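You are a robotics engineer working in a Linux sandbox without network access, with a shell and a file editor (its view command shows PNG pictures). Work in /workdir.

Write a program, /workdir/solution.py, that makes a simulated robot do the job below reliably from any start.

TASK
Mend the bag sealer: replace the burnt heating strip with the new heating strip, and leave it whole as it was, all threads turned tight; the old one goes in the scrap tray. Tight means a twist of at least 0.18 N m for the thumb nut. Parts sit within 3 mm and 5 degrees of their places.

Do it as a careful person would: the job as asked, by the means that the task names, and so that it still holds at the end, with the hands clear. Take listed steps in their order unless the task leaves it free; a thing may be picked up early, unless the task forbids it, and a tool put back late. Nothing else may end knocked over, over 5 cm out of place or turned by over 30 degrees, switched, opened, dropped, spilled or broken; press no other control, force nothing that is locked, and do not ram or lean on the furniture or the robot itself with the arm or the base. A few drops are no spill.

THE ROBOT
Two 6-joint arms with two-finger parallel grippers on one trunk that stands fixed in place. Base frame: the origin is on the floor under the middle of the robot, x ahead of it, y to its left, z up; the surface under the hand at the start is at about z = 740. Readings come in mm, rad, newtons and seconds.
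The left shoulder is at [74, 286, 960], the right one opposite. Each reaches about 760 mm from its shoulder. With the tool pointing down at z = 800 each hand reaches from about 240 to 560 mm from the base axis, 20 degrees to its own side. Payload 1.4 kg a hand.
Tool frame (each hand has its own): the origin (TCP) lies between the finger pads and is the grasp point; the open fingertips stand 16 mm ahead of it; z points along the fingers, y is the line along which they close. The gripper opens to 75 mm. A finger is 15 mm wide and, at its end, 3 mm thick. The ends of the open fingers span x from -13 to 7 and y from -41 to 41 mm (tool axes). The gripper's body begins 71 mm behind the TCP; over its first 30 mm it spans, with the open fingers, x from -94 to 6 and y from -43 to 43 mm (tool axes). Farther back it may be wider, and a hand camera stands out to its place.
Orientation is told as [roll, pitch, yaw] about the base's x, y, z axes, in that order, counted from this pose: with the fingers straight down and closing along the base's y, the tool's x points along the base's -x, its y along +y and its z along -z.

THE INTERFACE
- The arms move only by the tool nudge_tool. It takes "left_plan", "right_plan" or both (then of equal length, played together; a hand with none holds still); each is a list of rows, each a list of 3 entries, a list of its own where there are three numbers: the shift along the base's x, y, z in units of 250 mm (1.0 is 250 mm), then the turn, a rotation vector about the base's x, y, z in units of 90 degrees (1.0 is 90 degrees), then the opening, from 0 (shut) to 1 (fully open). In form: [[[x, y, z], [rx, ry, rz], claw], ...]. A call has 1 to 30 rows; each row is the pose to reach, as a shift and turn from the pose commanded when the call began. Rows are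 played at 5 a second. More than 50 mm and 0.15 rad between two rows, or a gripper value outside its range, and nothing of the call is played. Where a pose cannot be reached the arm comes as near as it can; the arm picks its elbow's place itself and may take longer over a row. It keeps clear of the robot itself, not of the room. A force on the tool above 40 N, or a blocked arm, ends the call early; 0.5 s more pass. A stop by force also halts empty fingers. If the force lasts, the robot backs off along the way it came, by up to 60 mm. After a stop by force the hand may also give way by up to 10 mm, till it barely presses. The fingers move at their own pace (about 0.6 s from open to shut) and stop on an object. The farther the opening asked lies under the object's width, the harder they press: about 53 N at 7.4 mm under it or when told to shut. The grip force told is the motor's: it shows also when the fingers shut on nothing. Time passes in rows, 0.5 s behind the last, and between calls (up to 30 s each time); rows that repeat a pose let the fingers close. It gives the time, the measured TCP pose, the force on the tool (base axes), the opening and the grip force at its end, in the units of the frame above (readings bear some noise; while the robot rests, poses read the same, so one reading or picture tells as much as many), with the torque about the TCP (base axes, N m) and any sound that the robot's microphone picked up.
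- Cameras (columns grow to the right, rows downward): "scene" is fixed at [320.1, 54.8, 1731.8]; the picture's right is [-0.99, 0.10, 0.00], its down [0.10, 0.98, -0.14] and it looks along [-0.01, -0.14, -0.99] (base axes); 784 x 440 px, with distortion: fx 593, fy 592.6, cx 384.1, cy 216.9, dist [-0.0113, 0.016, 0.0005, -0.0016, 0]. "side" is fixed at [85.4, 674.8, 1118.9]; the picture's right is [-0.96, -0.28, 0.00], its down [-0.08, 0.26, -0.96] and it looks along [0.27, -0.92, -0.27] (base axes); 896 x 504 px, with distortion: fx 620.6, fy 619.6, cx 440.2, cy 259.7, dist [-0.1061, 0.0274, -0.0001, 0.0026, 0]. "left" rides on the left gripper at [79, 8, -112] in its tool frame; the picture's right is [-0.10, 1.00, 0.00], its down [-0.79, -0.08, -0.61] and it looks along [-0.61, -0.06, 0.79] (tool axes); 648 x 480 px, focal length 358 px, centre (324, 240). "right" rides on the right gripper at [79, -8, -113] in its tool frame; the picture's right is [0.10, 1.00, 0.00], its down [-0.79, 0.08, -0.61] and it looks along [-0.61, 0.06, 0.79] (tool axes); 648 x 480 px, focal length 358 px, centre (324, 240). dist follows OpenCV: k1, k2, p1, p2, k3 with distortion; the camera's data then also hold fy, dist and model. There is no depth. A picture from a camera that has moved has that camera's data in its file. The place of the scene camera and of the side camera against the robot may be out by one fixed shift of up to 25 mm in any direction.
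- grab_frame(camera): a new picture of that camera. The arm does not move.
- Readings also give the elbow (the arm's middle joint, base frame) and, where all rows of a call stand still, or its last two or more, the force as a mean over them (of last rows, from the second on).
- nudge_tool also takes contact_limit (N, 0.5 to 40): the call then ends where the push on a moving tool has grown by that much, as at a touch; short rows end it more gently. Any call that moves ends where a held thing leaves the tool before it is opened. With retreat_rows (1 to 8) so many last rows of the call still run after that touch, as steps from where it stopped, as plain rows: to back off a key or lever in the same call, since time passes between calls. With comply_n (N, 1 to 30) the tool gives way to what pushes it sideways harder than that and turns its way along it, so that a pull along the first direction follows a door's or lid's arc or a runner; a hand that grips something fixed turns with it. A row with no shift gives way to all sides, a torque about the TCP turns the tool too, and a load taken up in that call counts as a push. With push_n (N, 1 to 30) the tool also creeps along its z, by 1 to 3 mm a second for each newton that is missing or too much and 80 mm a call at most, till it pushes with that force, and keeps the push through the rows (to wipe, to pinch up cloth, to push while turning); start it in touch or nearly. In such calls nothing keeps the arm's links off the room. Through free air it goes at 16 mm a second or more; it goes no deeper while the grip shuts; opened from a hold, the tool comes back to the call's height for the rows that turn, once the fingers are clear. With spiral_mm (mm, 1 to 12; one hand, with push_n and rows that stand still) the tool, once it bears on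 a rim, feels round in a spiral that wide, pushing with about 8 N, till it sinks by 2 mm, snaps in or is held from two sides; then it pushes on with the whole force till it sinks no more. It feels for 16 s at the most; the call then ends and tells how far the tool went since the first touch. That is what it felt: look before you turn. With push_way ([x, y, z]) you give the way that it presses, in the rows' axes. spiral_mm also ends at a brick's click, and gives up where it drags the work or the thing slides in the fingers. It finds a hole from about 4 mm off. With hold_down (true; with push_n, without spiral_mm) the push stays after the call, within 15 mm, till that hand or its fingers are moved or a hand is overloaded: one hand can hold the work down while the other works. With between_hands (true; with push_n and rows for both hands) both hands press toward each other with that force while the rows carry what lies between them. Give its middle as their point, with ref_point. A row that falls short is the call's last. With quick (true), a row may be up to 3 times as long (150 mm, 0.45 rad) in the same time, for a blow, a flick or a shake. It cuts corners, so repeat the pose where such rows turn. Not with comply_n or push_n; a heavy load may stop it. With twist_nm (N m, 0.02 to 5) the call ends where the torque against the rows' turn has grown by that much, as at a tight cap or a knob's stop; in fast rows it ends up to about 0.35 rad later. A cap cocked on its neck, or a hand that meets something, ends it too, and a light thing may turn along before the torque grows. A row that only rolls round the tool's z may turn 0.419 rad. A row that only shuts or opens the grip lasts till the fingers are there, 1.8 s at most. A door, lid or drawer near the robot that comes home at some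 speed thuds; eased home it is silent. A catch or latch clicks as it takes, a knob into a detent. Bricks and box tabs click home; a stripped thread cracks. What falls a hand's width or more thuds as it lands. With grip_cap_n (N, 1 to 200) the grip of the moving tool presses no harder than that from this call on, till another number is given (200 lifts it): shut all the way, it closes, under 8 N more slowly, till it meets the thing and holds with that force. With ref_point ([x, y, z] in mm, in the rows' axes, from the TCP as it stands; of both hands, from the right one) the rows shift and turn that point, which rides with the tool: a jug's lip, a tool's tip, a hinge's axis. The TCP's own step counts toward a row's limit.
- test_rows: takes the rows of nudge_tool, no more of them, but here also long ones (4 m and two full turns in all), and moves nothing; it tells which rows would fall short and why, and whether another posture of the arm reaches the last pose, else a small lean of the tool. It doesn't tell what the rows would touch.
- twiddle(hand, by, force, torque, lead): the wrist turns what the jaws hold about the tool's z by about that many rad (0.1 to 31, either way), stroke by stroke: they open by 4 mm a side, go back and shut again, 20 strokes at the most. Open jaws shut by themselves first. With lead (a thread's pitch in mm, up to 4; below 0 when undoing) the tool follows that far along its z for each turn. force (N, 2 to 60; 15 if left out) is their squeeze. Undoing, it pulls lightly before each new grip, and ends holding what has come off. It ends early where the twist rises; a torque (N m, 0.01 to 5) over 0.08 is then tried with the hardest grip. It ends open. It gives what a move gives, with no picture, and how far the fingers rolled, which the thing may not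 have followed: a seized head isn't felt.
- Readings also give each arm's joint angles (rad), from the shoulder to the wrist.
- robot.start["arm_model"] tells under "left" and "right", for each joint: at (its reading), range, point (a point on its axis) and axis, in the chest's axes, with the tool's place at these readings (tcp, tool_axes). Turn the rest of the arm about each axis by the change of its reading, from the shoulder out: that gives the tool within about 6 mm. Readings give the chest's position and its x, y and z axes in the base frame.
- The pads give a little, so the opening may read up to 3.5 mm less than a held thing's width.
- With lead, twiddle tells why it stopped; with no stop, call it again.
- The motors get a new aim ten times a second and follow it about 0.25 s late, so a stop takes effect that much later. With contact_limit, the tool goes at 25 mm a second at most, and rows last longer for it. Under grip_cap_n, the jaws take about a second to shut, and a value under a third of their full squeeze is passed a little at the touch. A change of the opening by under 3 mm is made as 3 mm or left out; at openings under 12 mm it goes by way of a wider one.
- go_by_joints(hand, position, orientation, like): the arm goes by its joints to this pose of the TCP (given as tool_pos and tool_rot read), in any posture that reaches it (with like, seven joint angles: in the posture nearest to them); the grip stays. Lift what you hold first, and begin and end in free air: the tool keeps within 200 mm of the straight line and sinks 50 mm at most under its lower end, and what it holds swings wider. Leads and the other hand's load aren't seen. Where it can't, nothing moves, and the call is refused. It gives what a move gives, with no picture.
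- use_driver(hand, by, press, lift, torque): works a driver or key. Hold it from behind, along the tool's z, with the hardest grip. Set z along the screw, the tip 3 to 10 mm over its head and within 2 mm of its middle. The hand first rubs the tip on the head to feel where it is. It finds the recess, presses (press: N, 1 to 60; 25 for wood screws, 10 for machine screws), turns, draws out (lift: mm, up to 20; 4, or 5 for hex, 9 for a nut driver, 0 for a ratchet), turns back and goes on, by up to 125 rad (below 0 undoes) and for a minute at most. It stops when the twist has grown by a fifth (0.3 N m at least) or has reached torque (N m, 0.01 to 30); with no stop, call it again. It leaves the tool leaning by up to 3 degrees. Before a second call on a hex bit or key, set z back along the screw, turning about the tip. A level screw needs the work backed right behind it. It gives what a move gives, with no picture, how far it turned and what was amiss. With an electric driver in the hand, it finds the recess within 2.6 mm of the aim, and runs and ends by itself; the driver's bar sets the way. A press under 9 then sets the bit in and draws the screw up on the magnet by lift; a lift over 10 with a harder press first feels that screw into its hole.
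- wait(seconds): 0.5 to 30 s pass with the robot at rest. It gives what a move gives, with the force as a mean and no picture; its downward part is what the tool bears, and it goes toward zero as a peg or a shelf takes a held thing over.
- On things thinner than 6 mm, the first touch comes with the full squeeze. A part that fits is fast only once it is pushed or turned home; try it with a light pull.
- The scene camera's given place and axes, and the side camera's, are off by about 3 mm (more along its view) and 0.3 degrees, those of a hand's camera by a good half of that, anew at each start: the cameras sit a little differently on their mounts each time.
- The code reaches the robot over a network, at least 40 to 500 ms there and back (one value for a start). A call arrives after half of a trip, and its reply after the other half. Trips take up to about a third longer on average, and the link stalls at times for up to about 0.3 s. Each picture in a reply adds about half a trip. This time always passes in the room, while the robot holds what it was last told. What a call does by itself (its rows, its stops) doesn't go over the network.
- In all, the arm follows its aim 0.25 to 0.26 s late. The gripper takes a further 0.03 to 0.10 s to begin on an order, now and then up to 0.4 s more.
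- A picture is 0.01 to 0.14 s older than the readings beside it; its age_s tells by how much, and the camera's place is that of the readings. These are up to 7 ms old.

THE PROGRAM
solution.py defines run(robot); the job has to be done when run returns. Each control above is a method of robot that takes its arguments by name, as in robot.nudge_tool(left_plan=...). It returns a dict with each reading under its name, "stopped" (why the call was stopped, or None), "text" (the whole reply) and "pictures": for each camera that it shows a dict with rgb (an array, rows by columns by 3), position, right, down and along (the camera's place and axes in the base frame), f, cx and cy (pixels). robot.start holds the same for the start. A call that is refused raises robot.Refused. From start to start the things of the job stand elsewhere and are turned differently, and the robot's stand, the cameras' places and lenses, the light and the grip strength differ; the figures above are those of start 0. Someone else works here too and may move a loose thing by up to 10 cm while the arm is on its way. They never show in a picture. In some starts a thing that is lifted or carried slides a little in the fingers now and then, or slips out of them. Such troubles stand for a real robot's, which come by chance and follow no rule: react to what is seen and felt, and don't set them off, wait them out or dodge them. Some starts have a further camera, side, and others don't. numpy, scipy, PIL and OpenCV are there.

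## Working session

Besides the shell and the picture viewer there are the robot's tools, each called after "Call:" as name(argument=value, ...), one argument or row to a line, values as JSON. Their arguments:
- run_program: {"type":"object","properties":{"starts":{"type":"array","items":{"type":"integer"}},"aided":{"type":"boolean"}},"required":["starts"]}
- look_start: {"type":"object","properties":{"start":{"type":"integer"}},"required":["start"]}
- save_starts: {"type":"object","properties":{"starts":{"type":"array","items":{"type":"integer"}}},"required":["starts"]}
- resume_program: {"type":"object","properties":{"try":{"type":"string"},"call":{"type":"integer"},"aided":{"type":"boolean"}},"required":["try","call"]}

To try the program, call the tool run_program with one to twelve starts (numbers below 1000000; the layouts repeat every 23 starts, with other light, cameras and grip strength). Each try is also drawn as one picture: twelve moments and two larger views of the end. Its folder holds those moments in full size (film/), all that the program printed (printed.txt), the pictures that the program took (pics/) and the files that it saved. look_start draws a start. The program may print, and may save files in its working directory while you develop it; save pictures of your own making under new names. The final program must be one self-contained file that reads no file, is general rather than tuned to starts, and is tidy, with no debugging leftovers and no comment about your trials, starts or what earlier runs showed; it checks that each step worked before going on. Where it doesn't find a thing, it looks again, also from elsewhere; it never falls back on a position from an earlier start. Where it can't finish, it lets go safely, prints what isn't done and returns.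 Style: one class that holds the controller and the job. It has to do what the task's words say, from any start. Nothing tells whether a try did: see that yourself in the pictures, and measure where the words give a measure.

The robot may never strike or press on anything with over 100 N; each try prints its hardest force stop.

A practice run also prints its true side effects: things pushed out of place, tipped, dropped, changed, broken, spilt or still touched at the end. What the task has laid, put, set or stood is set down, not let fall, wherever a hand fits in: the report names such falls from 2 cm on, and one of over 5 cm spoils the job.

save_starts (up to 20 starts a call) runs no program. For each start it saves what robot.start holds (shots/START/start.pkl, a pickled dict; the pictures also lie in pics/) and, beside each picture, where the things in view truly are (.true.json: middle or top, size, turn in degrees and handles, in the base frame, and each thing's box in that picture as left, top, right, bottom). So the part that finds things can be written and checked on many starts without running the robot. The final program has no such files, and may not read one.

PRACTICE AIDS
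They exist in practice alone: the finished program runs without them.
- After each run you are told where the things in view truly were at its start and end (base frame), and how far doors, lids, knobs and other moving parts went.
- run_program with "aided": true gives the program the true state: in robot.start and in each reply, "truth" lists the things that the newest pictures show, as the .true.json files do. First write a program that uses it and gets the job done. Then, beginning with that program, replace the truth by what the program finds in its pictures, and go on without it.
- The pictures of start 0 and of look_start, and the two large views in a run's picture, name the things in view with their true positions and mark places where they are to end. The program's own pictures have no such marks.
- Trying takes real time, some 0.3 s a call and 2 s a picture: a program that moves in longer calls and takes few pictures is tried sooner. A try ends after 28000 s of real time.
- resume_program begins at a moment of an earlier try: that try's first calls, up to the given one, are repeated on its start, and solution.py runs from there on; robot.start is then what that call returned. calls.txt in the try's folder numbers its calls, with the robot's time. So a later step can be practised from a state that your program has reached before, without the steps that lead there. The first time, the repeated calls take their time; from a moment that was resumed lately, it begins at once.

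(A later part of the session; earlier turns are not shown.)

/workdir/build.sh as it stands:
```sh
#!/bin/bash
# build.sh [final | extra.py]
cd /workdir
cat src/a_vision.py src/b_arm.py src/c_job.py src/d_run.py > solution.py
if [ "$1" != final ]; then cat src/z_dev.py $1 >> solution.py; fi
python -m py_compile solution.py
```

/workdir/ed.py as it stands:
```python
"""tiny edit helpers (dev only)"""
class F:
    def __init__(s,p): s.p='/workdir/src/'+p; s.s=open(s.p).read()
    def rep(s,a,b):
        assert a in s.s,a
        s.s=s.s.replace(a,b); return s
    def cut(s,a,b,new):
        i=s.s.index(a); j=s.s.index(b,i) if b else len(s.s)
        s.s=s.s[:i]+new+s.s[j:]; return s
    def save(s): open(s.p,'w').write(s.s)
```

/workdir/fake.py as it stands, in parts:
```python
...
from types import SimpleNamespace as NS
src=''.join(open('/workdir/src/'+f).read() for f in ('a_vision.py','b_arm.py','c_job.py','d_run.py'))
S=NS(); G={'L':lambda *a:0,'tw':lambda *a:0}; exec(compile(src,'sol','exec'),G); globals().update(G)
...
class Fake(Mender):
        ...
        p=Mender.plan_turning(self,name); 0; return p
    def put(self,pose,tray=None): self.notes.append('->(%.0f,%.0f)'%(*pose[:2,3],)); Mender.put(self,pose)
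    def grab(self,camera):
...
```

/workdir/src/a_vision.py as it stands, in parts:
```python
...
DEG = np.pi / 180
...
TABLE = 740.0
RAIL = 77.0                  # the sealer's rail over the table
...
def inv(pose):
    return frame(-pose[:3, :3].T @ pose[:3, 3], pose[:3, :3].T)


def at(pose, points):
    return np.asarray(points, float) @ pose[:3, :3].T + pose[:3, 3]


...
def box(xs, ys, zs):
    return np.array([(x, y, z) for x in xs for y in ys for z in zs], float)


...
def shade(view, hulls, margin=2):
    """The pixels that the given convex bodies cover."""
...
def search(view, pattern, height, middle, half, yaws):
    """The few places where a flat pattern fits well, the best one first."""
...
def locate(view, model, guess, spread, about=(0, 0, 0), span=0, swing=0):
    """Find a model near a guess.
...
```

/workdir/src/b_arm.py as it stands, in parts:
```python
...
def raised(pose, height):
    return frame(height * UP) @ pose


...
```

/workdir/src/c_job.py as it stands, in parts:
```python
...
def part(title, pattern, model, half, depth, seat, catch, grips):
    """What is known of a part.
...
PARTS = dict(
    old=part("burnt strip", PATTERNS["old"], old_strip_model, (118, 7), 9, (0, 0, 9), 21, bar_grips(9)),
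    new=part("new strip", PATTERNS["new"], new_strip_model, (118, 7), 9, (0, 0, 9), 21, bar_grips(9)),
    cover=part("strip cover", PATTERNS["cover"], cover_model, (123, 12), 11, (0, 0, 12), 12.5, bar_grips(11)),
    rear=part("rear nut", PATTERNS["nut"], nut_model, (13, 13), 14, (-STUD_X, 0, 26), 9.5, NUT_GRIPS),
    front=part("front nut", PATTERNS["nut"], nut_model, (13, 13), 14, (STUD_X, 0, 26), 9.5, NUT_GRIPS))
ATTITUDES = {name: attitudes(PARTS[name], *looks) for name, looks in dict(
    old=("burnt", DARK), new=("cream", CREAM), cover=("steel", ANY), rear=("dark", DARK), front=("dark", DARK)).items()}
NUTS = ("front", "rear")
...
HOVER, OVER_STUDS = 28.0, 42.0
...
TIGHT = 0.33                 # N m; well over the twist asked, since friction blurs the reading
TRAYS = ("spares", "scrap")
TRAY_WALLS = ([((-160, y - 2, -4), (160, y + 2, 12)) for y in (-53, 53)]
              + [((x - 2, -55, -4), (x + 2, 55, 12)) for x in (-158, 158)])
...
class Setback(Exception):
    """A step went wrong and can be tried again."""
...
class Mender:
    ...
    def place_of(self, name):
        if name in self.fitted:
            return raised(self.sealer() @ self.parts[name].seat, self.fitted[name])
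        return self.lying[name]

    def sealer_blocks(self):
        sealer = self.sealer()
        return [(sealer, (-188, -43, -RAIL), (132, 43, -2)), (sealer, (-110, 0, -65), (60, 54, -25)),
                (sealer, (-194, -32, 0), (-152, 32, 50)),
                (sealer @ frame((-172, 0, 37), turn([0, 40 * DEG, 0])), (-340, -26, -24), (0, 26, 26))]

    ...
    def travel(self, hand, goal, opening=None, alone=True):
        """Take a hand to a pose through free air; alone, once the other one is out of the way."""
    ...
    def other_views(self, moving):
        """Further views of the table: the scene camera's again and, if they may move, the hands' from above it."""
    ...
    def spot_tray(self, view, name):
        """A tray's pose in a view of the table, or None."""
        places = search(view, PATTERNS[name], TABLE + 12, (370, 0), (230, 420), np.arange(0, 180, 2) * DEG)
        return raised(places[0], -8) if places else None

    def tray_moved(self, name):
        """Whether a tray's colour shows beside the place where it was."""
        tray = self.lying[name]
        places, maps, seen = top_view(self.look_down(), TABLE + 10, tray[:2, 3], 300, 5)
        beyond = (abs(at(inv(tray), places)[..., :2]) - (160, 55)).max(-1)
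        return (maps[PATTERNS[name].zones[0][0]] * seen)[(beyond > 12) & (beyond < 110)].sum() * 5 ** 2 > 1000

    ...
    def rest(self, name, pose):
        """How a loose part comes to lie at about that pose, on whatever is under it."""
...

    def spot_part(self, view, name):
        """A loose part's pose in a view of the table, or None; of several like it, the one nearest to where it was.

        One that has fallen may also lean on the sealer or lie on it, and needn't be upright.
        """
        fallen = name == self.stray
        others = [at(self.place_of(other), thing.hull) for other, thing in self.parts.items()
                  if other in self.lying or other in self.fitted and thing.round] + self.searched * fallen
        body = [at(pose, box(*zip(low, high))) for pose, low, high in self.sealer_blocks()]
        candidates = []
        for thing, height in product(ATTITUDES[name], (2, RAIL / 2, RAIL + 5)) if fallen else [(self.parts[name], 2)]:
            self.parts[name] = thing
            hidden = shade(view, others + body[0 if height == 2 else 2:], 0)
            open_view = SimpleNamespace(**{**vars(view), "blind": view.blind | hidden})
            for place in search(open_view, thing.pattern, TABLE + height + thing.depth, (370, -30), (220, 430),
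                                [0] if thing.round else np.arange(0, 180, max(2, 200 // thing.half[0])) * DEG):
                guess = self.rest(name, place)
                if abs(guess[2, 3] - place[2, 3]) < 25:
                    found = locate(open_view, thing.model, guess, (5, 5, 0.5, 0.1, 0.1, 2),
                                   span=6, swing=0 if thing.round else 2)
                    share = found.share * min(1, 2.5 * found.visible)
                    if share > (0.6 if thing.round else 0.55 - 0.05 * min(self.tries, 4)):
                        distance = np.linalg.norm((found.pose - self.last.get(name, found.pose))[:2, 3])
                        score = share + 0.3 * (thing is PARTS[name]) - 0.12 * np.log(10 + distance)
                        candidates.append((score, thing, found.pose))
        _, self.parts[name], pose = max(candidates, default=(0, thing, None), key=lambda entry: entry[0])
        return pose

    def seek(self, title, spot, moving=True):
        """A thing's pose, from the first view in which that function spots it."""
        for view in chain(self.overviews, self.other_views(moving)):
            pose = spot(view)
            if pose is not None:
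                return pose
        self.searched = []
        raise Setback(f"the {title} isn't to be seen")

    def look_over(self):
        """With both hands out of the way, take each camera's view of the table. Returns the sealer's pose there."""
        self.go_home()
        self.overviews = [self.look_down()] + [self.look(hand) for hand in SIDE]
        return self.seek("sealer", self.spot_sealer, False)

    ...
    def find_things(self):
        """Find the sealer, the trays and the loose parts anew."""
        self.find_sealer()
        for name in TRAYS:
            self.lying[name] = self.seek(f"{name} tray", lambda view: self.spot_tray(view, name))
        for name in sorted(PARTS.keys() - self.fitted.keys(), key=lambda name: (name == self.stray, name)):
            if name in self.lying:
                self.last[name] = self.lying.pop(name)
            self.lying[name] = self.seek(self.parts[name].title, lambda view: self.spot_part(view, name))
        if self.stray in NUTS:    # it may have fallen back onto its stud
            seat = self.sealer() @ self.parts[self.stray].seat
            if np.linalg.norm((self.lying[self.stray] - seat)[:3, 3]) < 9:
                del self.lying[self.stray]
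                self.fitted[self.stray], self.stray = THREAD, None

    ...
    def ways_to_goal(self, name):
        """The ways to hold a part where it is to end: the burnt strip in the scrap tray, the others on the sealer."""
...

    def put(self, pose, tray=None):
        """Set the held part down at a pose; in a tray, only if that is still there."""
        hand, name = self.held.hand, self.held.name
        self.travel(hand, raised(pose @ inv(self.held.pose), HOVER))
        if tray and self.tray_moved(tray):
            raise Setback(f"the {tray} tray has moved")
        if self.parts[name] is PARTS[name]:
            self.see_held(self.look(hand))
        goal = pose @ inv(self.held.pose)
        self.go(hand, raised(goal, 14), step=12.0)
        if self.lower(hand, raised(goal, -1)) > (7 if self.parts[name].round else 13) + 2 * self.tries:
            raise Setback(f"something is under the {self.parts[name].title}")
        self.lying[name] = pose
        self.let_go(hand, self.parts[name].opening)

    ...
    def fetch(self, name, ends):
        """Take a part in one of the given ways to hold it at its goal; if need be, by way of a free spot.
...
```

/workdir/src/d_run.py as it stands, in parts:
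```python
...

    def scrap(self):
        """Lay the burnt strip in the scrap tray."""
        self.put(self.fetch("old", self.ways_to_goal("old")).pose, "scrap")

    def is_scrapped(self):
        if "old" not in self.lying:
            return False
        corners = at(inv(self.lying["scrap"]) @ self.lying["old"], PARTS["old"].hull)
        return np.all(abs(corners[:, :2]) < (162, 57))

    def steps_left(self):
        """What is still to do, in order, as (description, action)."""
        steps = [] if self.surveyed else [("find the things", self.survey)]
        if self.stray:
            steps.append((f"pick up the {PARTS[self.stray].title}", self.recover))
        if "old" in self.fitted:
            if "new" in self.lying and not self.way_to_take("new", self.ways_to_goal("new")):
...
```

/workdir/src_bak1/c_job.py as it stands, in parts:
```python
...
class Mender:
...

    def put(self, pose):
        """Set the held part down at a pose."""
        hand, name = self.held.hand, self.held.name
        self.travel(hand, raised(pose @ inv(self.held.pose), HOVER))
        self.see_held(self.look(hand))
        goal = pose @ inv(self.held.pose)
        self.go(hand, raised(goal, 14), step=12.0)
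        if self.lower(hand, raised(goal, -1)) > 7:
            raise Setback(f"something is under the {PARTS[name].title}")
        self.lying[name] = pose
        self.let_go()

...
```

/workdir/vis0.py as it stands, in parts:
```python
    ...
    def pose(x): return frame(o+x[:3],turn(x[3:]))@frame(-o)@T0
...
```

Call:
run_program(
  starts=[63,64,65,66,103,104,105,106,108,109,110,111],
)

```text
start 63: the program ran to its end; ended at 862 s after 392 calls; force stops 0; side effects: none; picture: runs/053_start63/film.png
truly, at the start (base frame, mm): bag sealer middle [445.0, -23.0, 803.0], turned -84.0 degrees; new heating strip middle [267.0, -30.0, 748.0], turned 94.0 degrees; strip cover middle [445.0, 6.0, 823.0], turned -84.0 degrees; thumb nut middle [433.0, 113.0, 836.0], turned -84.0 degrees; thumb nut middle [457.0, -102.0, 836.0], turned -84.0 degrees; scrap tray top [460.0, 255.0, 744.0], turned 172.0 degrees; sealer arm middle [479.0, -295.0, 958.0], turned to 140.0 degrees (shut 0.0, open 140.0); spares tray middle [298.0, 2.0, 748.0], turned -90.0 degrees; scrap tray middle [460.0, 255.0, 748.0], turned 172.0 degrees; bag sealer leaflet middle [721.0, -84.0, 873.0], turned -84.0 degrees
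truly, at the end (base frame, mm): bag sealer middle [445.0, -22.0, 803.0], turned -84.0 degrees; new heating strip middle [446.0, 7.0, 821.0], turned 96.0 degrees; strip cover middle [446.0, 7.0, 823.0], turned -84.0 degrees; thumb nut middle [434.0, 113.0, 836.0], turned -146.0 degrees; thumb nut middle [458.0, -101.0, 836.0], turned -131.0 degrees; burnt heating strip middle [464.0, 255.0, 748.0], turned -8.0 degrees; scrap tray top [460.0, 255.0, 744.0], turned 172.0 degrees; sealer arm middle [479.0, -294.0, 958.0], turned to 140.0 degrees (shut 0.0, open 140.0); scrap tray middle [460.0, 255.0, 748.0], turned 172.0 degrees; spares tray middle [298.0, 2.0, 748.0], turned -90.0 degrees
truly, parts that move: sealer arm turns from 0 (shut) to 140 (open) degrees: 140 at the start, 140 to 140 on the way, 140 at the end
The sealer is mended.
cpu 39

start 64: the program ran to its end; ended at 832 s after 351 calls; force stops 0; side effects: none; picture: runs/053_start64/film.png
truly, at the start (base frame, mm): bag sealer middle [451.0, -224.0, 803.0], turned -82.0 degrees; new heating strip middle [240.0, -113.0, 748.0], turned -82.0 degrees; strip cover middle [451.0, -196.0, 823.0], turned -82.0 degrees; thumb nut middle [436.0, -89.0, 836.0], turned -82.0 degrees; thumb nut middle [467.0, -303.0, 836.0], turned -82.0 degrees; burnt heating strip middle [451.0, -196.0, 821.0], turned -82.0 degrees; scrap tray top [336.0, 150.0, 744.0], turned -177.0 degrees; scrap tray middle [336.0, 150.0, 748.0], turned -177.0 degrees; spares tray middle [235.0, -114.0, 748.0], turned -82.0 degrees; sealer arm middle [494.0, -495.0, 958.0], turned to 140.0 degrees (shut 0.0, open 140.0)
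truly, at the end (base frame, mm): bag sealer middle [452.0, -224.0, 803.0], turned -82.0 degrees; new heating strip middle [452.0, -195.0, 821.0], turned -82.0 degrees; strip cover middle [452.0, -195.0, 823.0], turned -82.0 degrees; thumb nut middle [437.0, -88.0, 836.0], turned 169.0 degrees; thumb nut middle [467.0, -302.0, 836.0], turned 6.0 degrees; burnt heating strip middle [345.0, 152.0, 748.0], turned -176.0 degrees; scrap tray top [336.0, 150.0, 744.0], turned -177.0 degrees; sealer arm middle [494.0, -495.0, 958.0], turned to 140.0 degrees (shut 0.0, open 140.0); spares tray middle [235.0, -114.0, 748.0], turned -82.0 degrees; scrap tray middle [336.0, 150.0, 748.0], turned -177.0 degrees
truly, parts that move: sealer arm turns from 0 (shut) to 140 (open) degrees: 140 at the start, 140 to 140 on the way, 140 at the end
The sealer is mended.
cpu 35

start 65: the program ran to its end; ended at 810 s after 373 calls; force stops 0; side effects: none; picture: runs/053_start65/film.png
truly, at the start (base frame, mm): bag sealer middle [460.0, -228.0, 803.0], turned -100.0 degrees; new heating strip middle [221.0, -241.0, 748.0], turned -91.0 degrees; strip cover middle [469.0, -201.0, 823.0], turned -100.0 degrees; thumb nut middle [487.0, -95.0, 836.0], turned -100.0 degrees; thumb nut middle [451.0, -308.0, 836.0], turned -100.0 degrees; scrap tray top [361.0, 126.0, 744.0], turned -174.0 degrees; sealer arm middle [418.0, -499.0, 958.0], turned to 140.0 degrees (shut 0.0, open 140.0); spares tray middle [246.0, -206.0, 748.0], turned -101.0 degrees; scrap tray middle [361.0, 126.0, 748.0], turned -174.0 degrees; bag sealer leaflet middle [677.0, -177.0, 873.0], turned -92.0 degrees
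truly, at the end (base frame, mm): bag sealer middle [460.0, -228.0, 803.0], turned -99.0 degrees; new heating strip middle [221.0, -241.0, 748.0], turned -91.0 degrees; strip cover middle [363.0, -153.0, 745.0], turned -99.0 degrees; thumb nut middle [488.0, 2.0, 747.0], turned -134.0 degrees; thumb nut middle [340.0, -339.0, 747.0], turned -65.0 degrees; burnt heating strip middle [260.0, -493.0, 744.0], turned 111.0 degrees; scrap tray top [348.0, 167.0, 744.0], turned -161.0 degrees; sealer arm middle [419.0, -499.0, 958.0], turned to 140.0 degrees (shut 0.0, open 140.0); spares tray middle [246.0, -206.0, 748.0], turned -101.0 degrees; scrap tray middle [348.0, 167.0, 748.0], turned -161.0 degrees
truly, parts that move: sealer arm turns from 0 (shut) to 140 (open) degrees: 140 at the start, 140 to 140 on the way, 140 at the end
Setback: the scrap tray has moved.
Setback: the burnt strip isn't to be seen.
Setback: no place to put the burnt strip down.
Setback: no place to put the burnt strip down.
Setback: no place to put the burnt strip down.
Setback: no place to put the burnt strip down.
Setback: no place to put the burnt strip down.
Setback: no place to put the burnt strip down.
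Not done: lay the burnt strip in the scrap tray; fit the new strip; fit the strip cover; screw the front nut on; screw the rear nut on.
cpu 87

start 66: the program ran to its end; ended at 869 s after 357 calls; force stops 0; side effects: none; picture: runs/053_start66/film.png
truly, at the start (base frame, mm): bag sealer middle [531.0, -188.0, 803.0], turned -92.0 degrees; new heating strip middle [346.0, -244.0, 748.0], turned 82.0 degrees; strip cover middle [536.0, -160.0, 823.0], turned -92.0 degrees; thumb nut middle [540.0, -52.0, 836.0], turned -92.0 degrees; thumb nut middle [532.0, -268.0, 836.0], turned -92.0 degrees; scrap tray top [433.0, 180.0, 744.0], turned 162.0 degrees; spares tray middle [350.0, -227.0, 748.0], turned -102.0 degrees; sealer arm middle [525.0, -462.0, 958.0], turned to 140.0 degrees (shut 0.0, open 140.0); scrap tray middle [433.0, 180.0, 748.0], turned 162.0 degrees
truly, at the end (base frame, mm): bag sealer middle [530.0, -188.0, 803.0], turned -92.0 degrees; new heating strip middle [535.0, -159.0, 821.0], turned 88.0 degrees; strip cover middle [536.0, -160.0, 823.0], turned -92.0 degrees; thumb nut middle [538.0, -52.0, 836.0], turned -72.0 degrees; thumb nut middle [532.0, -268.0, 836.0], turned -130.0 degrees; burnt heating strip middle [441.0, 177.0, 748.0], turned -17.0 degrees; scrap tray top [433.0, 180.0, 744.0], turned 162.0 degrees; spares tray middle [350.0, -227.0, 748.0], turned -102.0 degrees; sealer arm middle [526.0, -462.0, 958.0], turned to 140.0 degrees (shut 0.0, open 140.0); scrap tray middle [433.0, 180.0, 748.0], turned 162.0 degrees
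truly, parts that move: sealer arm turns from 0 (shut) to 140 (open) degrees: 140 at the start, 140 to 140 on the way, 140 at the end
The sealer is mended.
cpu 33

start 103: the program ran to its end; ended at 953 s after 413 calls; force stops 0; side effects: none; picture: runs/053_start103/film.png
truly, at the start (base frame, mm): bag sealer middle [445.0, -112.0, 803.0], turned -69.0 degrees; new heating strip middle [243.0, -209.0, 748.0], turned -86.0 degrees; strip cover middle [438.0, -85.0, 823.0], turned -69.0 degrees; thumb nut middle [399.0, 16.0, 836.0], turned -69.0 degrees; thumb nut middle [478.0, -185.0, 836.0], turned -69.0 degrees; burnt heating strip middle [438.0, -85.0, 821.0], turned -69.0 degrees; scrap tray top [337.0, 185.0, 744.0], turned 168.0 degrees; spares tray middle [238.0, -210.0, 748.0], turned -86.0 degrees; scrap tray middle [337.0, 185.0, 748.0], turned 168.0 degrees; sealer arm middle [549.0, -366.0, 958.0], turned to 140.0 degrees (shut 0.0, open 140.0); bag sealer leaflet middle [674.0, -106.0, 873.0], turned -87.0 degrees
truly, at the end (base frame, mm): bag sealer middle [444.0, -112.0, 803.0], turned -68.0 degrees; new heating strip middle [437.0, -84.0, 821.0], turned -69.0 degrees; strip cover middle [438.0, -83.0, 823.0], turned -68.0 degrees; thumb nut middle [398.0, 16.0, 836.0], turned -130.0 degrees; thumb nut middle [477.0, -185.0, 836.0], turned -131.0 degrees; burnt heating strip middle [340.0, 182.0, 748.0], turned 169.0 degrees; scrap tray top [337.0, 185.0, 744.0], turned 168.0 degrees; spares tray middle [238.0, -210.0, 748.0], turned -86.0 degrees; sealer arm middle [549.0, -366.0, 958.0], turned to 140.0 degrees (shut 0.0, open 140.0); scrap tray middle [337.0, 185.0, 748.0], turned 168.0 degrees
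truly, parts that move: sealer arm turns from 0 (shut) to 140 (open) degrees: 140 at the start, 140 to 140 on the way, 140 at the end
Setback: the burnt strip slipped out of the fingers.
Setback: the burnt strip slipped out of the fingers.
The sealer is mended.
cpu 67

start 104: the program ran to its end; ended at 838 s after 357 calls; force stops 0; side effects: none; picture: runs/053_start104/film.png
truly, at the start (base frame, mm): bag sealer middle [423.0, -94.0, 803.0], turned -104.0 degrees; new heating strip middle [257.0, -114.0, 748.0], turned -92.0 degrees; strip cover middle [434.0, -68.0, 823.0], turned -104.0 degrees; thumb nut middle [460.0, 37.0, 836.0], turned -104.0 degrees; thumb nut middle [408.0, -173.0, 836.0], turned -104.0 degrees; scrap tray top [339.0, 177.0, 744.0], turned 179.0 degrees; sealer arm middle [362.0, -362.0, 958.0], turned to 140.0 degrees (shut 0.0, open 140.0); spares tray middle [246.0, -123.0, 748.0], turned -83.0 degrees; scrap tray middle [339.0, 177.0, 748.0], turned 179.0 degrees; bag sealer leaflet middle [678.0, -103.0, 873.0], turned -77.0 degrees
truly, at the end (base frame, mm): bag sealer middle [423.0, -95.0, 803.0], turned -104.0 degrees; new heating strip middle [434.0, -67.0, 821.0], turned -103.0 degrees; strip cover middle [434.0, -67.0, 823.0], turned -104.0 degrees; thumb nut middle [459.0, 37.0, 836.0], turned -163.0 degrees; thumb nut middle [408.0, -173.0, 836.0], turned -86.0 degrees; burnt heating strip middle [324.0, 152.0, 748.0], turned 178.0 degrees; scrap tray top [339.0, 177.0, 744.0], turned 179.0 degrees; sealer arm middle [362.0, -362.0, 958.0], turned to 140.0 degrees (shut 0.0, open 140.0); spares tray middle [246.0, -123.0, 748.0], turned -83.0 degrees; scrap tray middle [339.0, 177.0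, 748.0], turned 179.0 degrees
truly, parts that move: sealer arm turns from 0 (shut) to 140 (open) degrees: 140 at the start, 140 to 140 on the way, 140 at the end
The sealer is mended.
cpu 32

start 105: the program ran to its end; ended at 1052 s after 428 calls; force stops 0; side effects: none; picture: runs/053_start105/film.png
truly, at the start (base frame, mm): bag sealer middle [473.0, -109.0, 803.0], turned -80.0 degrees; new heating strip middle [254.0, -210.0, 748.0], turned -85.0 degrees; strip cover middle [472.0, -81.0, 823.0], turned -80.0 degrees; thumb nut middle [454.0, 26.0, 836.0], turned -80.0 degrees; thumb nut middle [490.0, -187.0, 836.0], turned -80.0 degrees; burnt heating strip middle [472.0, -81.0, 821.0], turned -80.0 degrees; scrap tray top [385.0, 193.0, 744.0], turned -175.0 degrees; spares tray middle [249.0, -211.0, 748.0], turned -85.0 degrees; scrap tray middle [385.0, 193.0, 748.0], turned -175.0 degrees; sealer arm middle [523.0, -378.0, 958.0], turned to 140.0 degrees (shut 0.0, open 140.0); bag sealer leaflet middle [676.0, -151.0, 873.0], turned -87.0 degrees
truly, at the end (base frame, mm): bag sealer middle [472.0, -109.0, 803.0], turned -80.0 degrees; new heating strip middle [472.0, -79.0, 821.0], turned -80.0 degrees; strip cover middle [471.0, -80.0, 823.0], turned -80.0 degrees; thumb nut middle [452.0, 26.0, 836.0], turned -104.0 degrees; thumb nut middle [490.0, -187.0, 836.0], turned -114.0 degrees; burnt heating strip middle [392.0, 195.0, 748.0], turned 5.0 degrees; scrap tray top [385.0, 193.0, 744.0], turned -175.0 degrees; spares tray middle [249.0, -211.0, 748.0], turned -85.0 degrees; sealer arm middle [524.0, -378.0, 958.0], turned to 140.0 degrees (shut 0.0, open 140.0); scrap tray middle [385.0, 193.0,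 748.0], turned -175.0 degrees
truly, parts that move: sealer arm turns from 0 (shut) to 140 (open) degrees: 140 at the start, 140 to 140 on the way, 140 at the end
Setback: the burnt strip slipped out of the fingers.
Setback: the fingers missed the burnt strip.
Setback: the front nut isn't where it was.
The sealer is mended.
cpu 68

start 106: the program ran to its end; ended at 911 s after 400 calls; force stops 0; side effects: none; picture: runs/053_start106/film.png
truly, at the start (base frame, mm): bag sealer middle [502.0, -123.0, 803.0], turned -110.0 degrees; new heating strip middle [325.0, -65.0, 748.0], turned -87.0 degrees; strip cover middle [516.0, -98.0, 823.0], turned -110.0 degrees; thumb nut middle [553.0, 3.0, 836.0], turned -110.0 degrees; thumb nut middle [478.0, -199.0, 836.0], turned -110.0 degrees; scrap tray top [406.0, 271.0, 744.0], turned 169.0 degrees; sealer arm middle [411.0, -382.0, 958.0], turned to 140.0 degrees (shut 0.0, open 140.0); spares tray middle [320.0, -65.0, 748.0], turned -87.0 degrees; scrap tray middle [406.0, 271.0, 748.0], turned 169.0 degrees
truly, at the end (base frame, mm): bag sealer middle [501.0, -122.0, 803.0], turned -110.0 degrees; new heating strip middle [515.0, -97.0, 821.0], turned -110.0 degrees; strip cover middle [515.0, -99.0, 823.0], turned -110.0 degrees; thumb nut middle [551.0, 4.0, 836.0], turned -110.0 degrees; thumb nut middle [478.0, -199.0, 836.0], turned -95.0 degrees; burnt heating strip middle [422.0, 269.0, 748.0], turned -12.0 degrees; scrap tray top [406.0, 271.0, 744.0], turned 169.0 degrees; sealer arm middle [412.0, -382.0, 958.0], turned to 140.0 degrees (shut 0.0, open 140.0); scrap tray middle [406.0, 271.0, 748.0], turned 169.0 degrees; spares tray middle [320.0, -65.0, 748.0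], turned -87.0 degrees
truly, parts that move: sealer arm turns from 0 (shut) to 140 (open) degrees: 140 at the start, 140 to 140 on the way, 140 at the end
The sealer is mended.
cpu 32

start 108: the program ran to its end; ended at 772 s after 339 calls; force stops 0; side effects: none; picture: runs/053_start108/film.png
truly, at the start (base frame, mm): bag sealer middle [443.0, -125.0, 803.0], turned -69.0 degrees; new heating strip middle [261.0, -131.0, 748.0], turned -85.0 degrees; strip cover middle [437.0, -98.0, 823.0], turned -69.0 degrees; thumb nut middle [399.0, 3.0, 836.0], turned -69.0 degrees; thumb nut middle [475.0, -199.0, 836.0], turned -69.0 degrees; burnt heating strip middle [437.0, -98.0, 821.0], turned -69.0 degrees; scrap tray top [338.0, 145.0, 744.0], turned -172.0 degrees; sealer arm middle [545.0, -380.0, 958.0], turned to 140.0 degrees (shut 0.0, open 140.0); spares tray middle [256.0, -131.0, 748.0], turned -85.0 degrees; scrap tray middle [338.0, 145.0, 748.0], turned -172.0 degrees; bag sealer leaflet middle [679.0, -92.0, 873.0], turned -95.0 degrees
truly, at the end (base frame, mm): bag sealer middle [443.0, -125.0, 803.0], turned -69.0 degrees; new heating strip middle [438.0, -97.0, 821.0], turned -69.0 degrees; strip cover middle [438.0, -97.0, 823.0], turned -69.0 degrees; thumb nut middle [399.0, 3.0, 836.0], turned -131.0 degrees; thumb nut middle [475.0, -199.0, 836.0], turned -123.0 degrees; burnt heating strip middle [344.0, 147.0, 748.0], turned -170.0 degrees; scrap tray top [338.0, 145.0, 744.0], turned -172.0 degrees; sealer arm middle [544.0, -380.0, 958.0], turned to 140.0 degrees (shut 0.0, open 140.0); spares tray middle [256.0, -131.0, 748.0], turned -85.0 degrees; scrap tray middle [338.0, 145.0, 748.0],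 turned -172.0 degrees
truly, parts that move: sealer arm turns from 0 (shut) to 140 (open) degrees: 140 at the start, 140 to 140 on the way, 140 at the end
The sealer is mended.
cpu 30

start 109: the program ran to its end; ended at 846 s after 363 calls; force stops 0; side effects: none; picture: runs/053_start109/film.png
truly, at the start (base frame, mm): bag sealer middle [445.0, -23.0, 803.0], turned -84.0 degrees; new heating strip middle [267.0, -30.0, 748.0], turned 94.0 degrees; strip cover middle [445.0, 6.0, 823.0], turned -84.0 degrees; thumb nut middle [433.0, 113.0, 836.0], turned -84.0 degrees; thumb nut middle [457.0, -102.0, 836.0], turned -84.0 degrees; burnt heating strip middle [445.0, 6.0, 821.0], turned -84.0 degrees; scrap tray top [461.0, 255.0, 744.0], turned 172.0 degrees; sealer arm middle [479.0, -295.0, 958.0], turned to 140.0 degrees (shut 0.0, open 140.0); spares tray middle [298.0, 2.0, 748.0], turned -90.0 degrees; scrap tray middle [461.0, 255.0, 748.0], turned 172.0 degrees
truly, at the end (base frame, mm): bag sealer middle [445.0, -23.0, 803.0], turned -84.0 degrees; new heating strip middle [446.0, 6.0, 821.0], turned 96.0 degrees; strip cover middle [446.0, 5.0, 823.0], turned -84.0 degrees; thumb nut middle [434.0, 113.0, 836.0], turned -151.0 degrees; thumb nut middle [458.0, -102.0, 836.0], turned -139.0 degrees; burnt heating strip middle [461.0, 254.0, 748.0], turned -8.0 degrees; scrap tray top [461.0, 255.0, 744.0], turned 172.0 degrees; sealer arm middle [479.0, -295.0, 958.0], turned to 140.0 degrees (shut 0.0, open 140.0); scrap tray middle [461.0, 255.0, 748.0], turned 172.0 degrees; spares tray middle [298.0, 2.0, 748.0], turned -90.0 degrees
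truly, parts that move: sealer arm turns from 0 (shut) to 140 (open) degrees: 140 at the start, 140 to 140 on the way, 140 at the end
The sealer is mended.
cpu 29

start 110: the program ran to its end; ended at 820 s after 373 calls; force stops 0; side effects: none; picture: runs/053_start110/film.png
truly, at the start (base frame, mm): bag sealer middle [451.0, -224.0, 803.0], turned -82.0 degrees; new heating strip middle [240.0, -113.0, 748.0], turned -82.0 degrees; strip cover middle [451.0, -196.0, 823.0], turned -82.0 degrees; thumb nut middle [436.0, -89.0, 836.0], turned -82.0 degrees; thumb nut middle [467.0, -303.0, 836.0], turned -82.0 degrees; burnt heating strip middle [451.0, -196.0, 821.0], turned -82.0 degrees; scrap tray top [336.0, 150.0, 744.0], turned -177.0 degrees; scrap tray middle [336.0, 150.0, 748.0], turned -177.0 degrees; spares tray middle [235.0, -114.0, 748.0], turned -82.0 degrees; sealer arm middle [494.0, -495.0, 958.0], turned to 140.0 degrees (shut 0.0, open 140.0); bag sealer leaflet middle [677.0, -111.0, 873.0], turned -96.0 degrees
truly, at the end (base frame, mm): bag sealer middle [451.0, -224.0, 803.0], turned -82.0 degrees; new heating strip middle [452.0, -194.0, 821.0], turned -82.0 degrees; strip cover middle [452.0, -194.0, 823.0], turned -82.0 degrees; thumb nut middle [436.0, -88.0, 836.0], turned 175.0 degrees; thumb nut middle [466.0, -302.0, 836.0], turned -133.0 degrees; burnt heating strip middle [337.0, 152.0, 748.0], turned -176.0 degrees; scrap tray top [336.0, 150.0, 744.0], turned -177.0 degrees; sealer arm middle [493.0, -495.0, 958.0], turned to 140.0 degrees (shut 0.0, open 140.0); spares tray middle [235.0, -114.0, 748.0], turned -82.0 degrees; scrap tray middle [336.0, 150.0, 748.0], turned -177.0 degrees
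truly, parts that move: sealer arm turns from 0 (shut) to 140 (open) degrees: 140 at the start, 140 to 140 on the way, 140 at the end
The sealer is mended.
cpu 34

start 111: the program ran to its end; ended at 886 s after 359 calls; force stops 0; side effects: none; picture: runs/053_start111/film.png
truly, at the start (base frame, mm): bag sealer middle [460.0, -228.0, 803.0], turned -100.0 degrees; new heating strip middle [221.0, -240.0, 748.0], turned -91.0 degrees; strip cover middle [469.0, -201.0, 823.0], turned -100.0 degrees; thumb nut middle [487.0, -95.0, 836.0], turned -100.0 degrees; thumb nut middle [451.0, -308.0, 836.0], turned -100.0 degrees; burnt heating strip middle [469.0, -201.0, 821.0], turned -100.0 degrees; scrap tray top [361.0, 126.0, 744.0], turned -174.0 degrees; sealer arm middle [418.0, -499.0, 958.0], turned to 140.0 degrees (shut 0.0, open 140.0); spares tray middle [246.0, -206.0, 748.0], turned -101.0 degrees; scrap tray middle [361.0, 126.0, 748.0], turned -174.0 degrees; bag sealer leaflet middle [677.0, -176.0, 873.0], turned -92.0 degrees
truly, at the end (base frame, mm): bag sealer middle [460.0, -228.0, 803.0], turned -100.0 degrees; new heating strip middle [469.0, -200.0, 821.0], turned -100.0 degrees; strip cover middle [470.0, -201.0, 823.0], turned -100.0 degrees; thumb nut middle [487.0, -95.0, 836.0], turned -167.0 degrees; thumb nut middle [451.0, -308.0, 836.0], turned -158.0 degrees; burnt heating strip middle [363.0, 122.0, 748.0], turned -173.0 degrees; scrap tray top [361.0, 126.0, 744.0], turned -174.0 degrees; sealer arm middle [418.0, -499.0, 958.0], turned to 140.0 degrees (shut 0.0, open 140.0); spares tray middle [246.0, -206.0, 748.0], turned -101.0 degrees; scrap tray middle [361.0, 126.0, 748.0], turned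 -174.0 degrees
truly, parts that move: sealer arm turns from 0 (shut) to 140 (open) degrees: 140 at the start, 140 to 140 on the way, 140 at the end
The sealer is mended.
cpu 28
```

```bash
cd /workdir && cat sb.sh; grep -v "nudge\|  locate" runs/053_start65/log.txt | sed -n '/> fetch old/,$p' | cut -c1-420 | head -70
```

```text
#!/bin/bash
# sb.sh run pattern before after : log lines round the first setback that matches
n=$(grep -n "SETBACK.*$2" runs/$1/log.txt | head -${5:-1} | tail -1 | cut -d: -f1)
sed -n "$((n>$3?n-$3:1)),$((n+$4))p" runs/$1/log.txt | grep -vE "${X:-NOTHING}" | sed -E 's/ +/ /g; s/sd \[.*//; s/\.0([],])/\1/g; s/nudge //; s/.contact_limit.: 15/cl/; s/ \[.stops so far: [0-9]+.\]//' | cut -c1-${W:-175}
 382.6 #138 > fetch old
 382.6 #138 > approach old
 392.8 #144 > lift
 396.1 #145 CHECKPOINT lift 145
 396.1 #145 > put scrap
 400.4 #147 !! SETBACK put the scrap tray has moved
 400.4 #147 > regroup
 400.4 #147 > regroup
 407.8 #152 > set_aside
 407.8 #152 > way_to_park old
 407.8 #152    spot right [ 255. -500.  749.] [  0.    0.  -69.6] cpu 1.92
 407.8 #152 > put
 419.8 #155    held [-73.5  -0.7  22.2] [ 179.4   -9.2 -179.5]
 431.7 #162 CHECKPOINT put 162
 431.7 #162 > find_things
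 496.6 #192 !! SETBACK find_things the burnt strip isn't to be seen
 496.6 #192 > regroup
 496.6 #192 > regroup
 496.6 #192 > find_things
 501.9 #196    shift [-1.34  6.43 10.63  0.    0.   -0.03] mount [-0.11 -1.41  1.28] [-0.37  1.37 -1.05] {'spares': '[ 240. -212.  744.] [ 0.  0. 80.]', 'scrap': '[340. 160. 744.] [ 0.  0. 18.]', 'cover': '[ 356.1 -158.5  751. ] [-0.  -0.  80.4]', 'front': '[481.4  -3.8 754. ] [-0. -0.  0.]', 'new': '[ 214.8 -245.4  753. ] [ 0.   0.  89.4]', 'old': '[ 342. -158.  749.] [ 0.  -0.  80.5]', 'rear': '[ 333.2 -343.3  754.
 548.5 #222 CHECKPOINT regroup 222
 548.5 #222 CHECKPOINT regroup 222
 548.5 #222 > fetch old
 548.5 #222 > park old
 548.5 #222 > way_to_park old
 548.5 #222 !! SETBACK way_to_park no place to put the burnt strip down
 548.5 #222 > regroup
 548.5 #222 > regroup
 548.5 #222 > find_things
 553.1 #226    shift [-1.36  6.41 10.67  0.    0.   -0.03] mount [-0.11 -1.41  1.28] [-0.37  1.37 -1.05] {'spares': '[ 240. -212.  744.] [ 0.  0. 80.]', 'scrap': '[340. 160. 744.] [ 0.  0. 18.]', 'cover': '[ 355.9 -158.5  751. ] [ 0.   0.  80.4]', 'front': '[481.3  -3.7 754. ] [-0. -0.  0.]', 'new': '[ 214.8 -245.6  753. ] [ 0.   0.  89.4]', 'old': '[ 342.9 -156.6  749.1] [-0.  -0.  80.5]', 'rear': '[ 333.2 -343.3  7
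 599.1 #252 CHECKPOINT regroup 252
 599.1 #252 CHECKPOINT regroup 252
 599.1 #252 > fetch old
 599.1 #252 > park old
 599.1 #252 > way_to_park old
 599.1 #252 !! SETBACK way_to_park no place to put the burnt strip down
 599.1 #252 > regroup
 599.1 #252 > regroup
 599.1 #252 > find_things
 603.9 #256    shift [-1.36  6.39 10.57  0.    0.   -0.03] mount [-0.11 -1.41  1.28] [-0.37  1.37 -1.05] {'spares': '[ 240. -212.  744.] [ 0.  0. 80.]', 'scrap': '[340. 160. 744.] [ 0.  0. 18.]', 'cover': '[ 356.  -158.5  751. ] [ 0.  -0.  80.5]', 'front': '[481.3  -3.7 754. ] [-0. -0.  0.]', 'new': '[ 214.8 -245.5  753. ] [ 0.   0.  89.4]', 'old': '[ 342.4 -158.3  749. ] [-0.   0.  80.3]', 'rear': '[ 333.2 -343.3  7
 650.4 #282 CHECKPOINT regroup 282
 650.4 #282 CHECKPOINT regroup 282
 650.4 #282 > fetch old
 650.4 #282 > park old
 650.4 #282 > way_to_park old
 650.4 #282 !! SETBACK way_to_park no place to put the burnt strip down
 650.4 #282 > regroup
 650.4 #282 > regroup
 650.4 #282 > find_things
 655.1 #286    shift [-1.35  6.41 10.57  0.    0.   -0.03] mount [-0.11 -1.41  1.28] [-0.37  1.37 -1.05] {'spares': '[ 240. -212.  744.] [ 0.  0. 80.]', 'scrap': '[340. 160. 744.] [ 0.  0. 18.]', 'cover': '[ 356.  -158.5  751. ] [ 0.  -0.  80.5]', 'front': '[481.3  -3.6 754. ] [-0. -0.  0.]', 'new': '[ 214.8 -245.5  753. ] [ 0.   0.  89.4]', 'old': '[ 342.8 -158.   749. ] [ 0.  -0.  80.4]', 'rear': '[ 333.2 -343.3  7
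 702.0 #312 CHECKPOINT regroup 312
 702.0 #312 CHECKPOINT regroup 312
 702.0 #312 > fetch old
 702.0 #312 > park old
 702.0 #312 > way_to_park old
 702.0 #312 !! SETBACK way_to_park no place to put the burnt strip down
 702.0 #312 > regroup
 702.0 #312 > regroup
 702.0 #312 > find_things
 706.5 #316    shift [-1.35  6.38 10.55  0.    0.   -0.03] mount [-0.11 -1.41  1.28] [-0.37  1.37 -1.05] {'spares': '[ 240. -212.  744.] [ 0.  0. 80.]', 'scrap': '[340. 160. 744.] [ 0.  0. 18.]', 'cover': '[ 356.  -158.5  751. ] [ 0.  -0.  80.5]', 'front': '[481.3  -3.7 754. ] [-0. -0.  0.]', 'new': '[ 214.8 -245.5  753. ] [ 0.   0.  89.4]', 'old': '[ 342.8 -158.   749. ] [-0.   0.  80.5]', 'rear': '[ 333.2 -343.3  7
 753.3 #342 CHECKPOINT regroup 342
 753.3 #342 CHECKPOINT regroup 342
 753.3 #342 > fetch old
 753.3 #342 > park old
 753.3 #342 > way_to_park old
 753.3 #342 !! SETBACK way_to_park no place to put the burnt strip down
 753.3 #342 > regroup
 753.3 #342 > regroup
 753.3 #342 > find_things
 757.9 #346    shift [-1.34  6.4  10.51  0.    0.   -0.03] mount [-0.11 -1.41  1.28] [-0.37  1.37 -1.05] {'spares': '[ 240. -212.  744.] [ 0.  0. 80.]', 'scrap': '[340. 160. 744.] [ 0.  0. 18.]', 'cover': '[ 355.9 -158.5  751. ] [ 0.  -0.  80.4]', 'front': '[481.3  -3.7 754. ] [-0. -0.  0.]', 'new': '[ 214.8 -245.4  753. ] [ 0.   0.  89.4]', 'old': '[ 342.6 -158.   749. ] [-0.   0.  80.2]', 'rear': '[ 333.2 -343.3  7
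```

View /workdir/runs/053_start65/film.png

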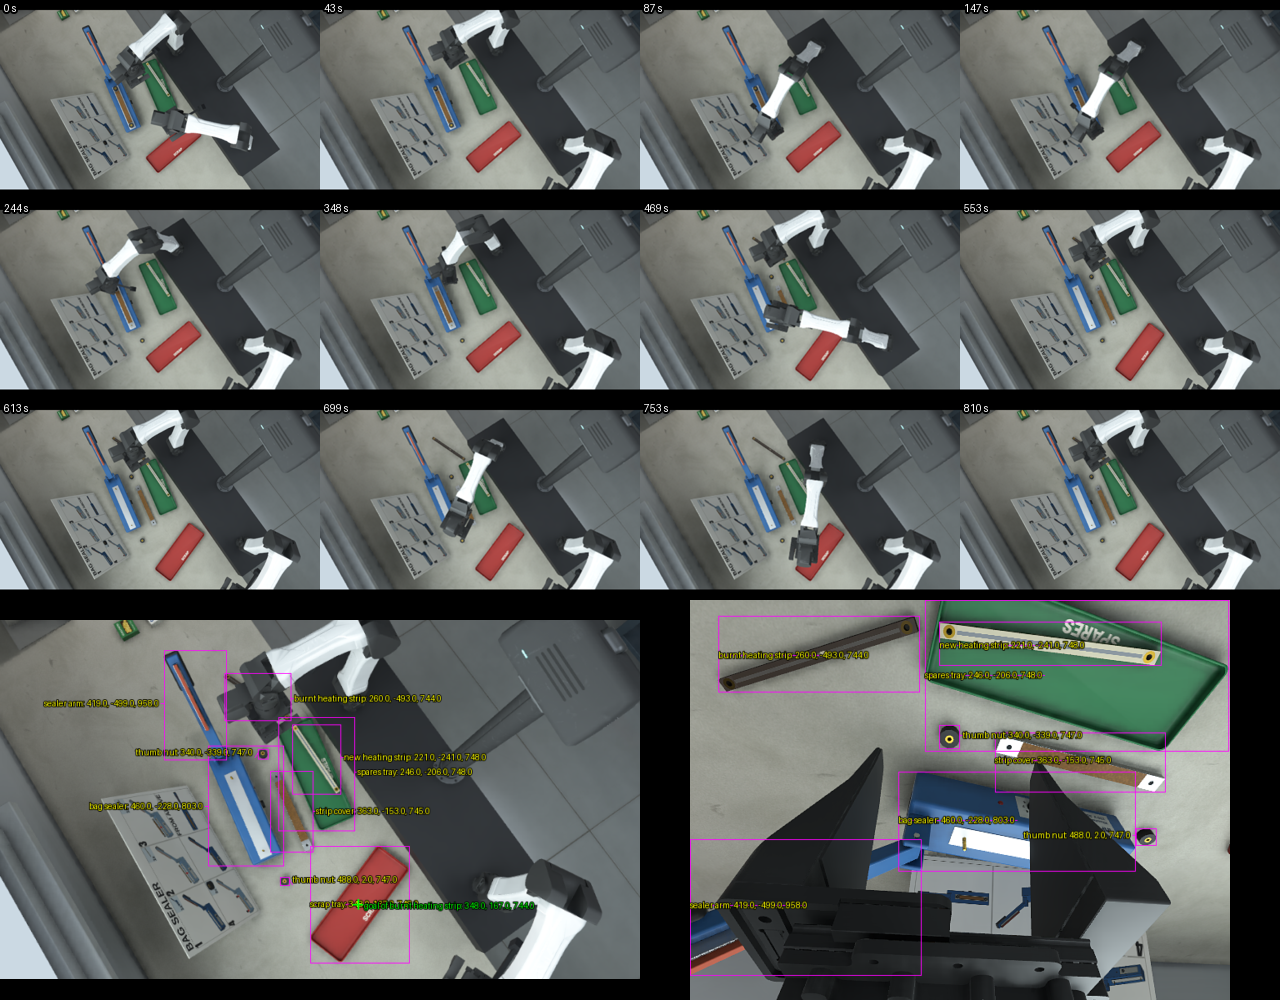

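```bash
cd /workdir && cat > fix1.py <<'EOF'
from ed import F
(F('c_job.py')
.cut('''    def spot_part(self, view, name):''','''    def seek(self''','''    def spot_part(self, view, name):
        """What may be a loose part in a view of the table; of like ones, that nearest to where it was scores best.

        One that has fallen may also lean on the sealer or lie on it, and needn't be upright.
        """
        fallen, attitude = name == self.stray, self.parts[name]
        others = [at(self.place_of(other), thing.hull) for other, thing in self.parts.items()
                  if other in self.lying or other in self.fitted and thing.round] + self.searched * fallen
        body = [at(pose, box(*zip(low, high))) for pose, low, high in self.sealer_blocks()]
        matches = []
        for thing, height in product(ATTITUDES[name], (2, RAIL / 2, RAIL + 5)) if fallen else [(attitude, 2)]:
            self.parts[name] = thing
            hidden = shade(view, others + body[0 if height == 2 else 2:], 0)
            open_view = SimpleNamespace(**{**vars(view), "blind": view.blind | hidden})
            for place in search(open_view, thing.pattern, TABLE + height + thing.depth, *WORK_AREA,
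                                [0] if thing.round else np.arange(0, 180, max(2, 200 // thing.half[0])) * DEG):
                guess = self.rest(name, place)
                if abs(guess[2, 3] - place[2, 3]) < 25:
                    found = locate(open_view, thing.model, guess, (5, 5, 0.5, 0.1, 0.1, 2),
                                   span=6, swing=0 if thing.round else 2)
                    share = found.share * min(1, 2.5 * found.visible)
                    distance = np.linalg.norm((found.pose - self.last.get(name, found.pose))[:2, 3])
                    if share > (0.6 if thing.round else 0.35):
                        matches.append(SimpleNamespace(
                            thing=thing, pose=found.pose, sure=share > 0.55 and (fallen or distance < 140),
                            score=share + 0.3 * (thing is PARTS[name]) - 0.12 * np.log(10 + distance)))
        self.parts[name] = attitude
        return matches

    def find_part(self, name):
        """Find a loose part. A weak match, or one far from where it lay, counts only once all views are tried."""
        if name in self.lying:
            self.last[name] = self.lying.pop(name)
        matches = []
        for view in chain(self.overviews, self.other_views(True)):
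            matches += self.spot_part(view, name)
            if any(match.sure for match in matches):
                break
        if not matches:
            self.searched = []
            raise Setback(f"the {self.parts[name].title} isn't to be seen")
        best = max(matches, key=lambda match: (match.sure, match.score))
        self.parts[name], self.lying[name] = best.thing, best.pose

    def find_tray(self, name):
        self.lying[name] = self.seek(f"{name} tray", lambda view: self.spot_tray(view, name))

''')
.rep('''                return pose
        self.searched = []
        raise Setback(f"the {title} isn't to be seen")''','''                return pose
        raise Setback(f"the {title} isn't to be seen")''')
.cut('''            self.lying[name] = self.seek(f"{name} tray", lambda view: self.spot_tray(view, name))
        for name in sorted(''','''        if self.stray in NUTS:''','''            self.find_tray(name)
        for name in sorted(PARTS.keys() - self.fitted.keys(), key=lambda name: (name == self.stray, name)):
            self.find_part(name)
''')
.rep('''TRAYS = ("spares", "scrap")
''','''WORK_AREA = (375, -50), (245, 590)    # its middle, and half its depth and width
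TRAYS = ("spares", "scrap")
''')
.cut('''    def put(self, pose, tray=None):''','''        if self.parts[name] is PARTS[name]:
            self.see_held''','''    def put(self, pose):
        """Set the held part down at a pose."""
        hand, name = self.held.hand, self.held.name
        self.travel(hand, raised(pose @ inv(self.held.pose), HOVER))
''').save())
(F('d_run.py')
.cut('''    def scrap(self):''','''    def is_scrapped''','''    def scrap(self):
        """Lay the burnt strip in the scrap tray, which is found again if it has moved meanwhile."""
        ends = [self.fetch("old", self.ways_to_goal("old"))]
        hand, grip = ends[0].hand, ends[0].grip
        for _ in range(3):
            self.travel(hand, raised(ends[0].pose @ inv(self.held.pose), HOVER))
            if not self.tray_moved("scrap"):
                return self.put(ends[0].pose)
            self.look_over()
            self.find_tray("scrap")
            ends = [end for end in self.ways_to_goal("old") if end.hand == hand and end.grip is grip]
            if not ends:
                break
        raise Setback("the scrap tray has moved")

''').save())
EOF
python3 fix1.py && sed -i 's/Mender.put(self,pose)/Mender.put(self,pose)/' fake.py && ./build.sh && grep -n "def find_things" -A16 src/c_job.py && grep -v "nudge" runs/053_start65/log.txt | sed -n '/^ 496.6 #192 > find_things/,/^ 501.9/p' | grep old_strip | cut -c1-170; for s in 103 105; do grep -v "nudge\|  locate" runs/053_start$s/log.txt | grep -A7 SETBACK | grep -v "shift\|CHECK\|> regroup" | cut -c1-200; done
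```

```text
546:    def find_things(self):
547-        """Find the sealer, the trays and the loose parts anew."""
548-        self.find_sealer()
549-        for name in TRAYS:
550-            self.find_tray(name)
551-        for name in sorted(PARTS.keys() - self.fitted.keys(), key=lambda name: (name == self.stray, name)):
552-            self.find_part(name)
553-        if self.stray in NUTS:    # it may have fallen back onto its stud
554-            seat = self.sealer() @ self.parts[self.stray].seat
555-            if np.linalg.norm((self.lying[self.stray] - seat)[:3, 3]) < 9:
556-                del self.lying[self.stray]
557-                self.fitted[self.stray], self.stray = THREAD, None
558-
559-    def survey(self):
560-        """Find the things, and learn how the cameras and the arms are off."""
561-        for hand in SIDE:
562-            self.play(hand, between(self.tool(hand), HOME[hand]) + [HOME[hand]], 75)
 357.4 #137 !! SETBACK lift the burnt strip slipped out of the fingers
 360.4 #139 > find_things
 364.1 #143    STRAY old (118, 7) [432.6 -91.9 824.1] [ -0.    0.  110.3] truth []
--
 424.7 #168 !! SETBACK lift the burnt strip slipped out of the fingers
 427.7 #170 > find_things
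 430.9 #174    STRAY old (118, 7) [359.1  84.2 749. ] [ -0.   -0.  170.3] truth []
 395.5 #142 !! SETBACK put the burnt strip slipped out of the fingers
 395.5 #142 > find_things
 398.5 #146    STRAY old (118, 7) [453.6 139.9 764. ] [ -0.1  -6.8 142.7] truth []
--
 427.1 #153 !! SETBACK park the fingers missed the burnt strip
 430.4 #155 > find_things
 433.5 #159    STRAY old (118, 7) [453.6 140.  764. ] [ -0.1  -6.8 142.7] truth []
--
 667.7 #281 !! SETBACK approach the front nut isn't where it was
 671.6 #283 > find_things
 675.1 #287 > screw_on front
```

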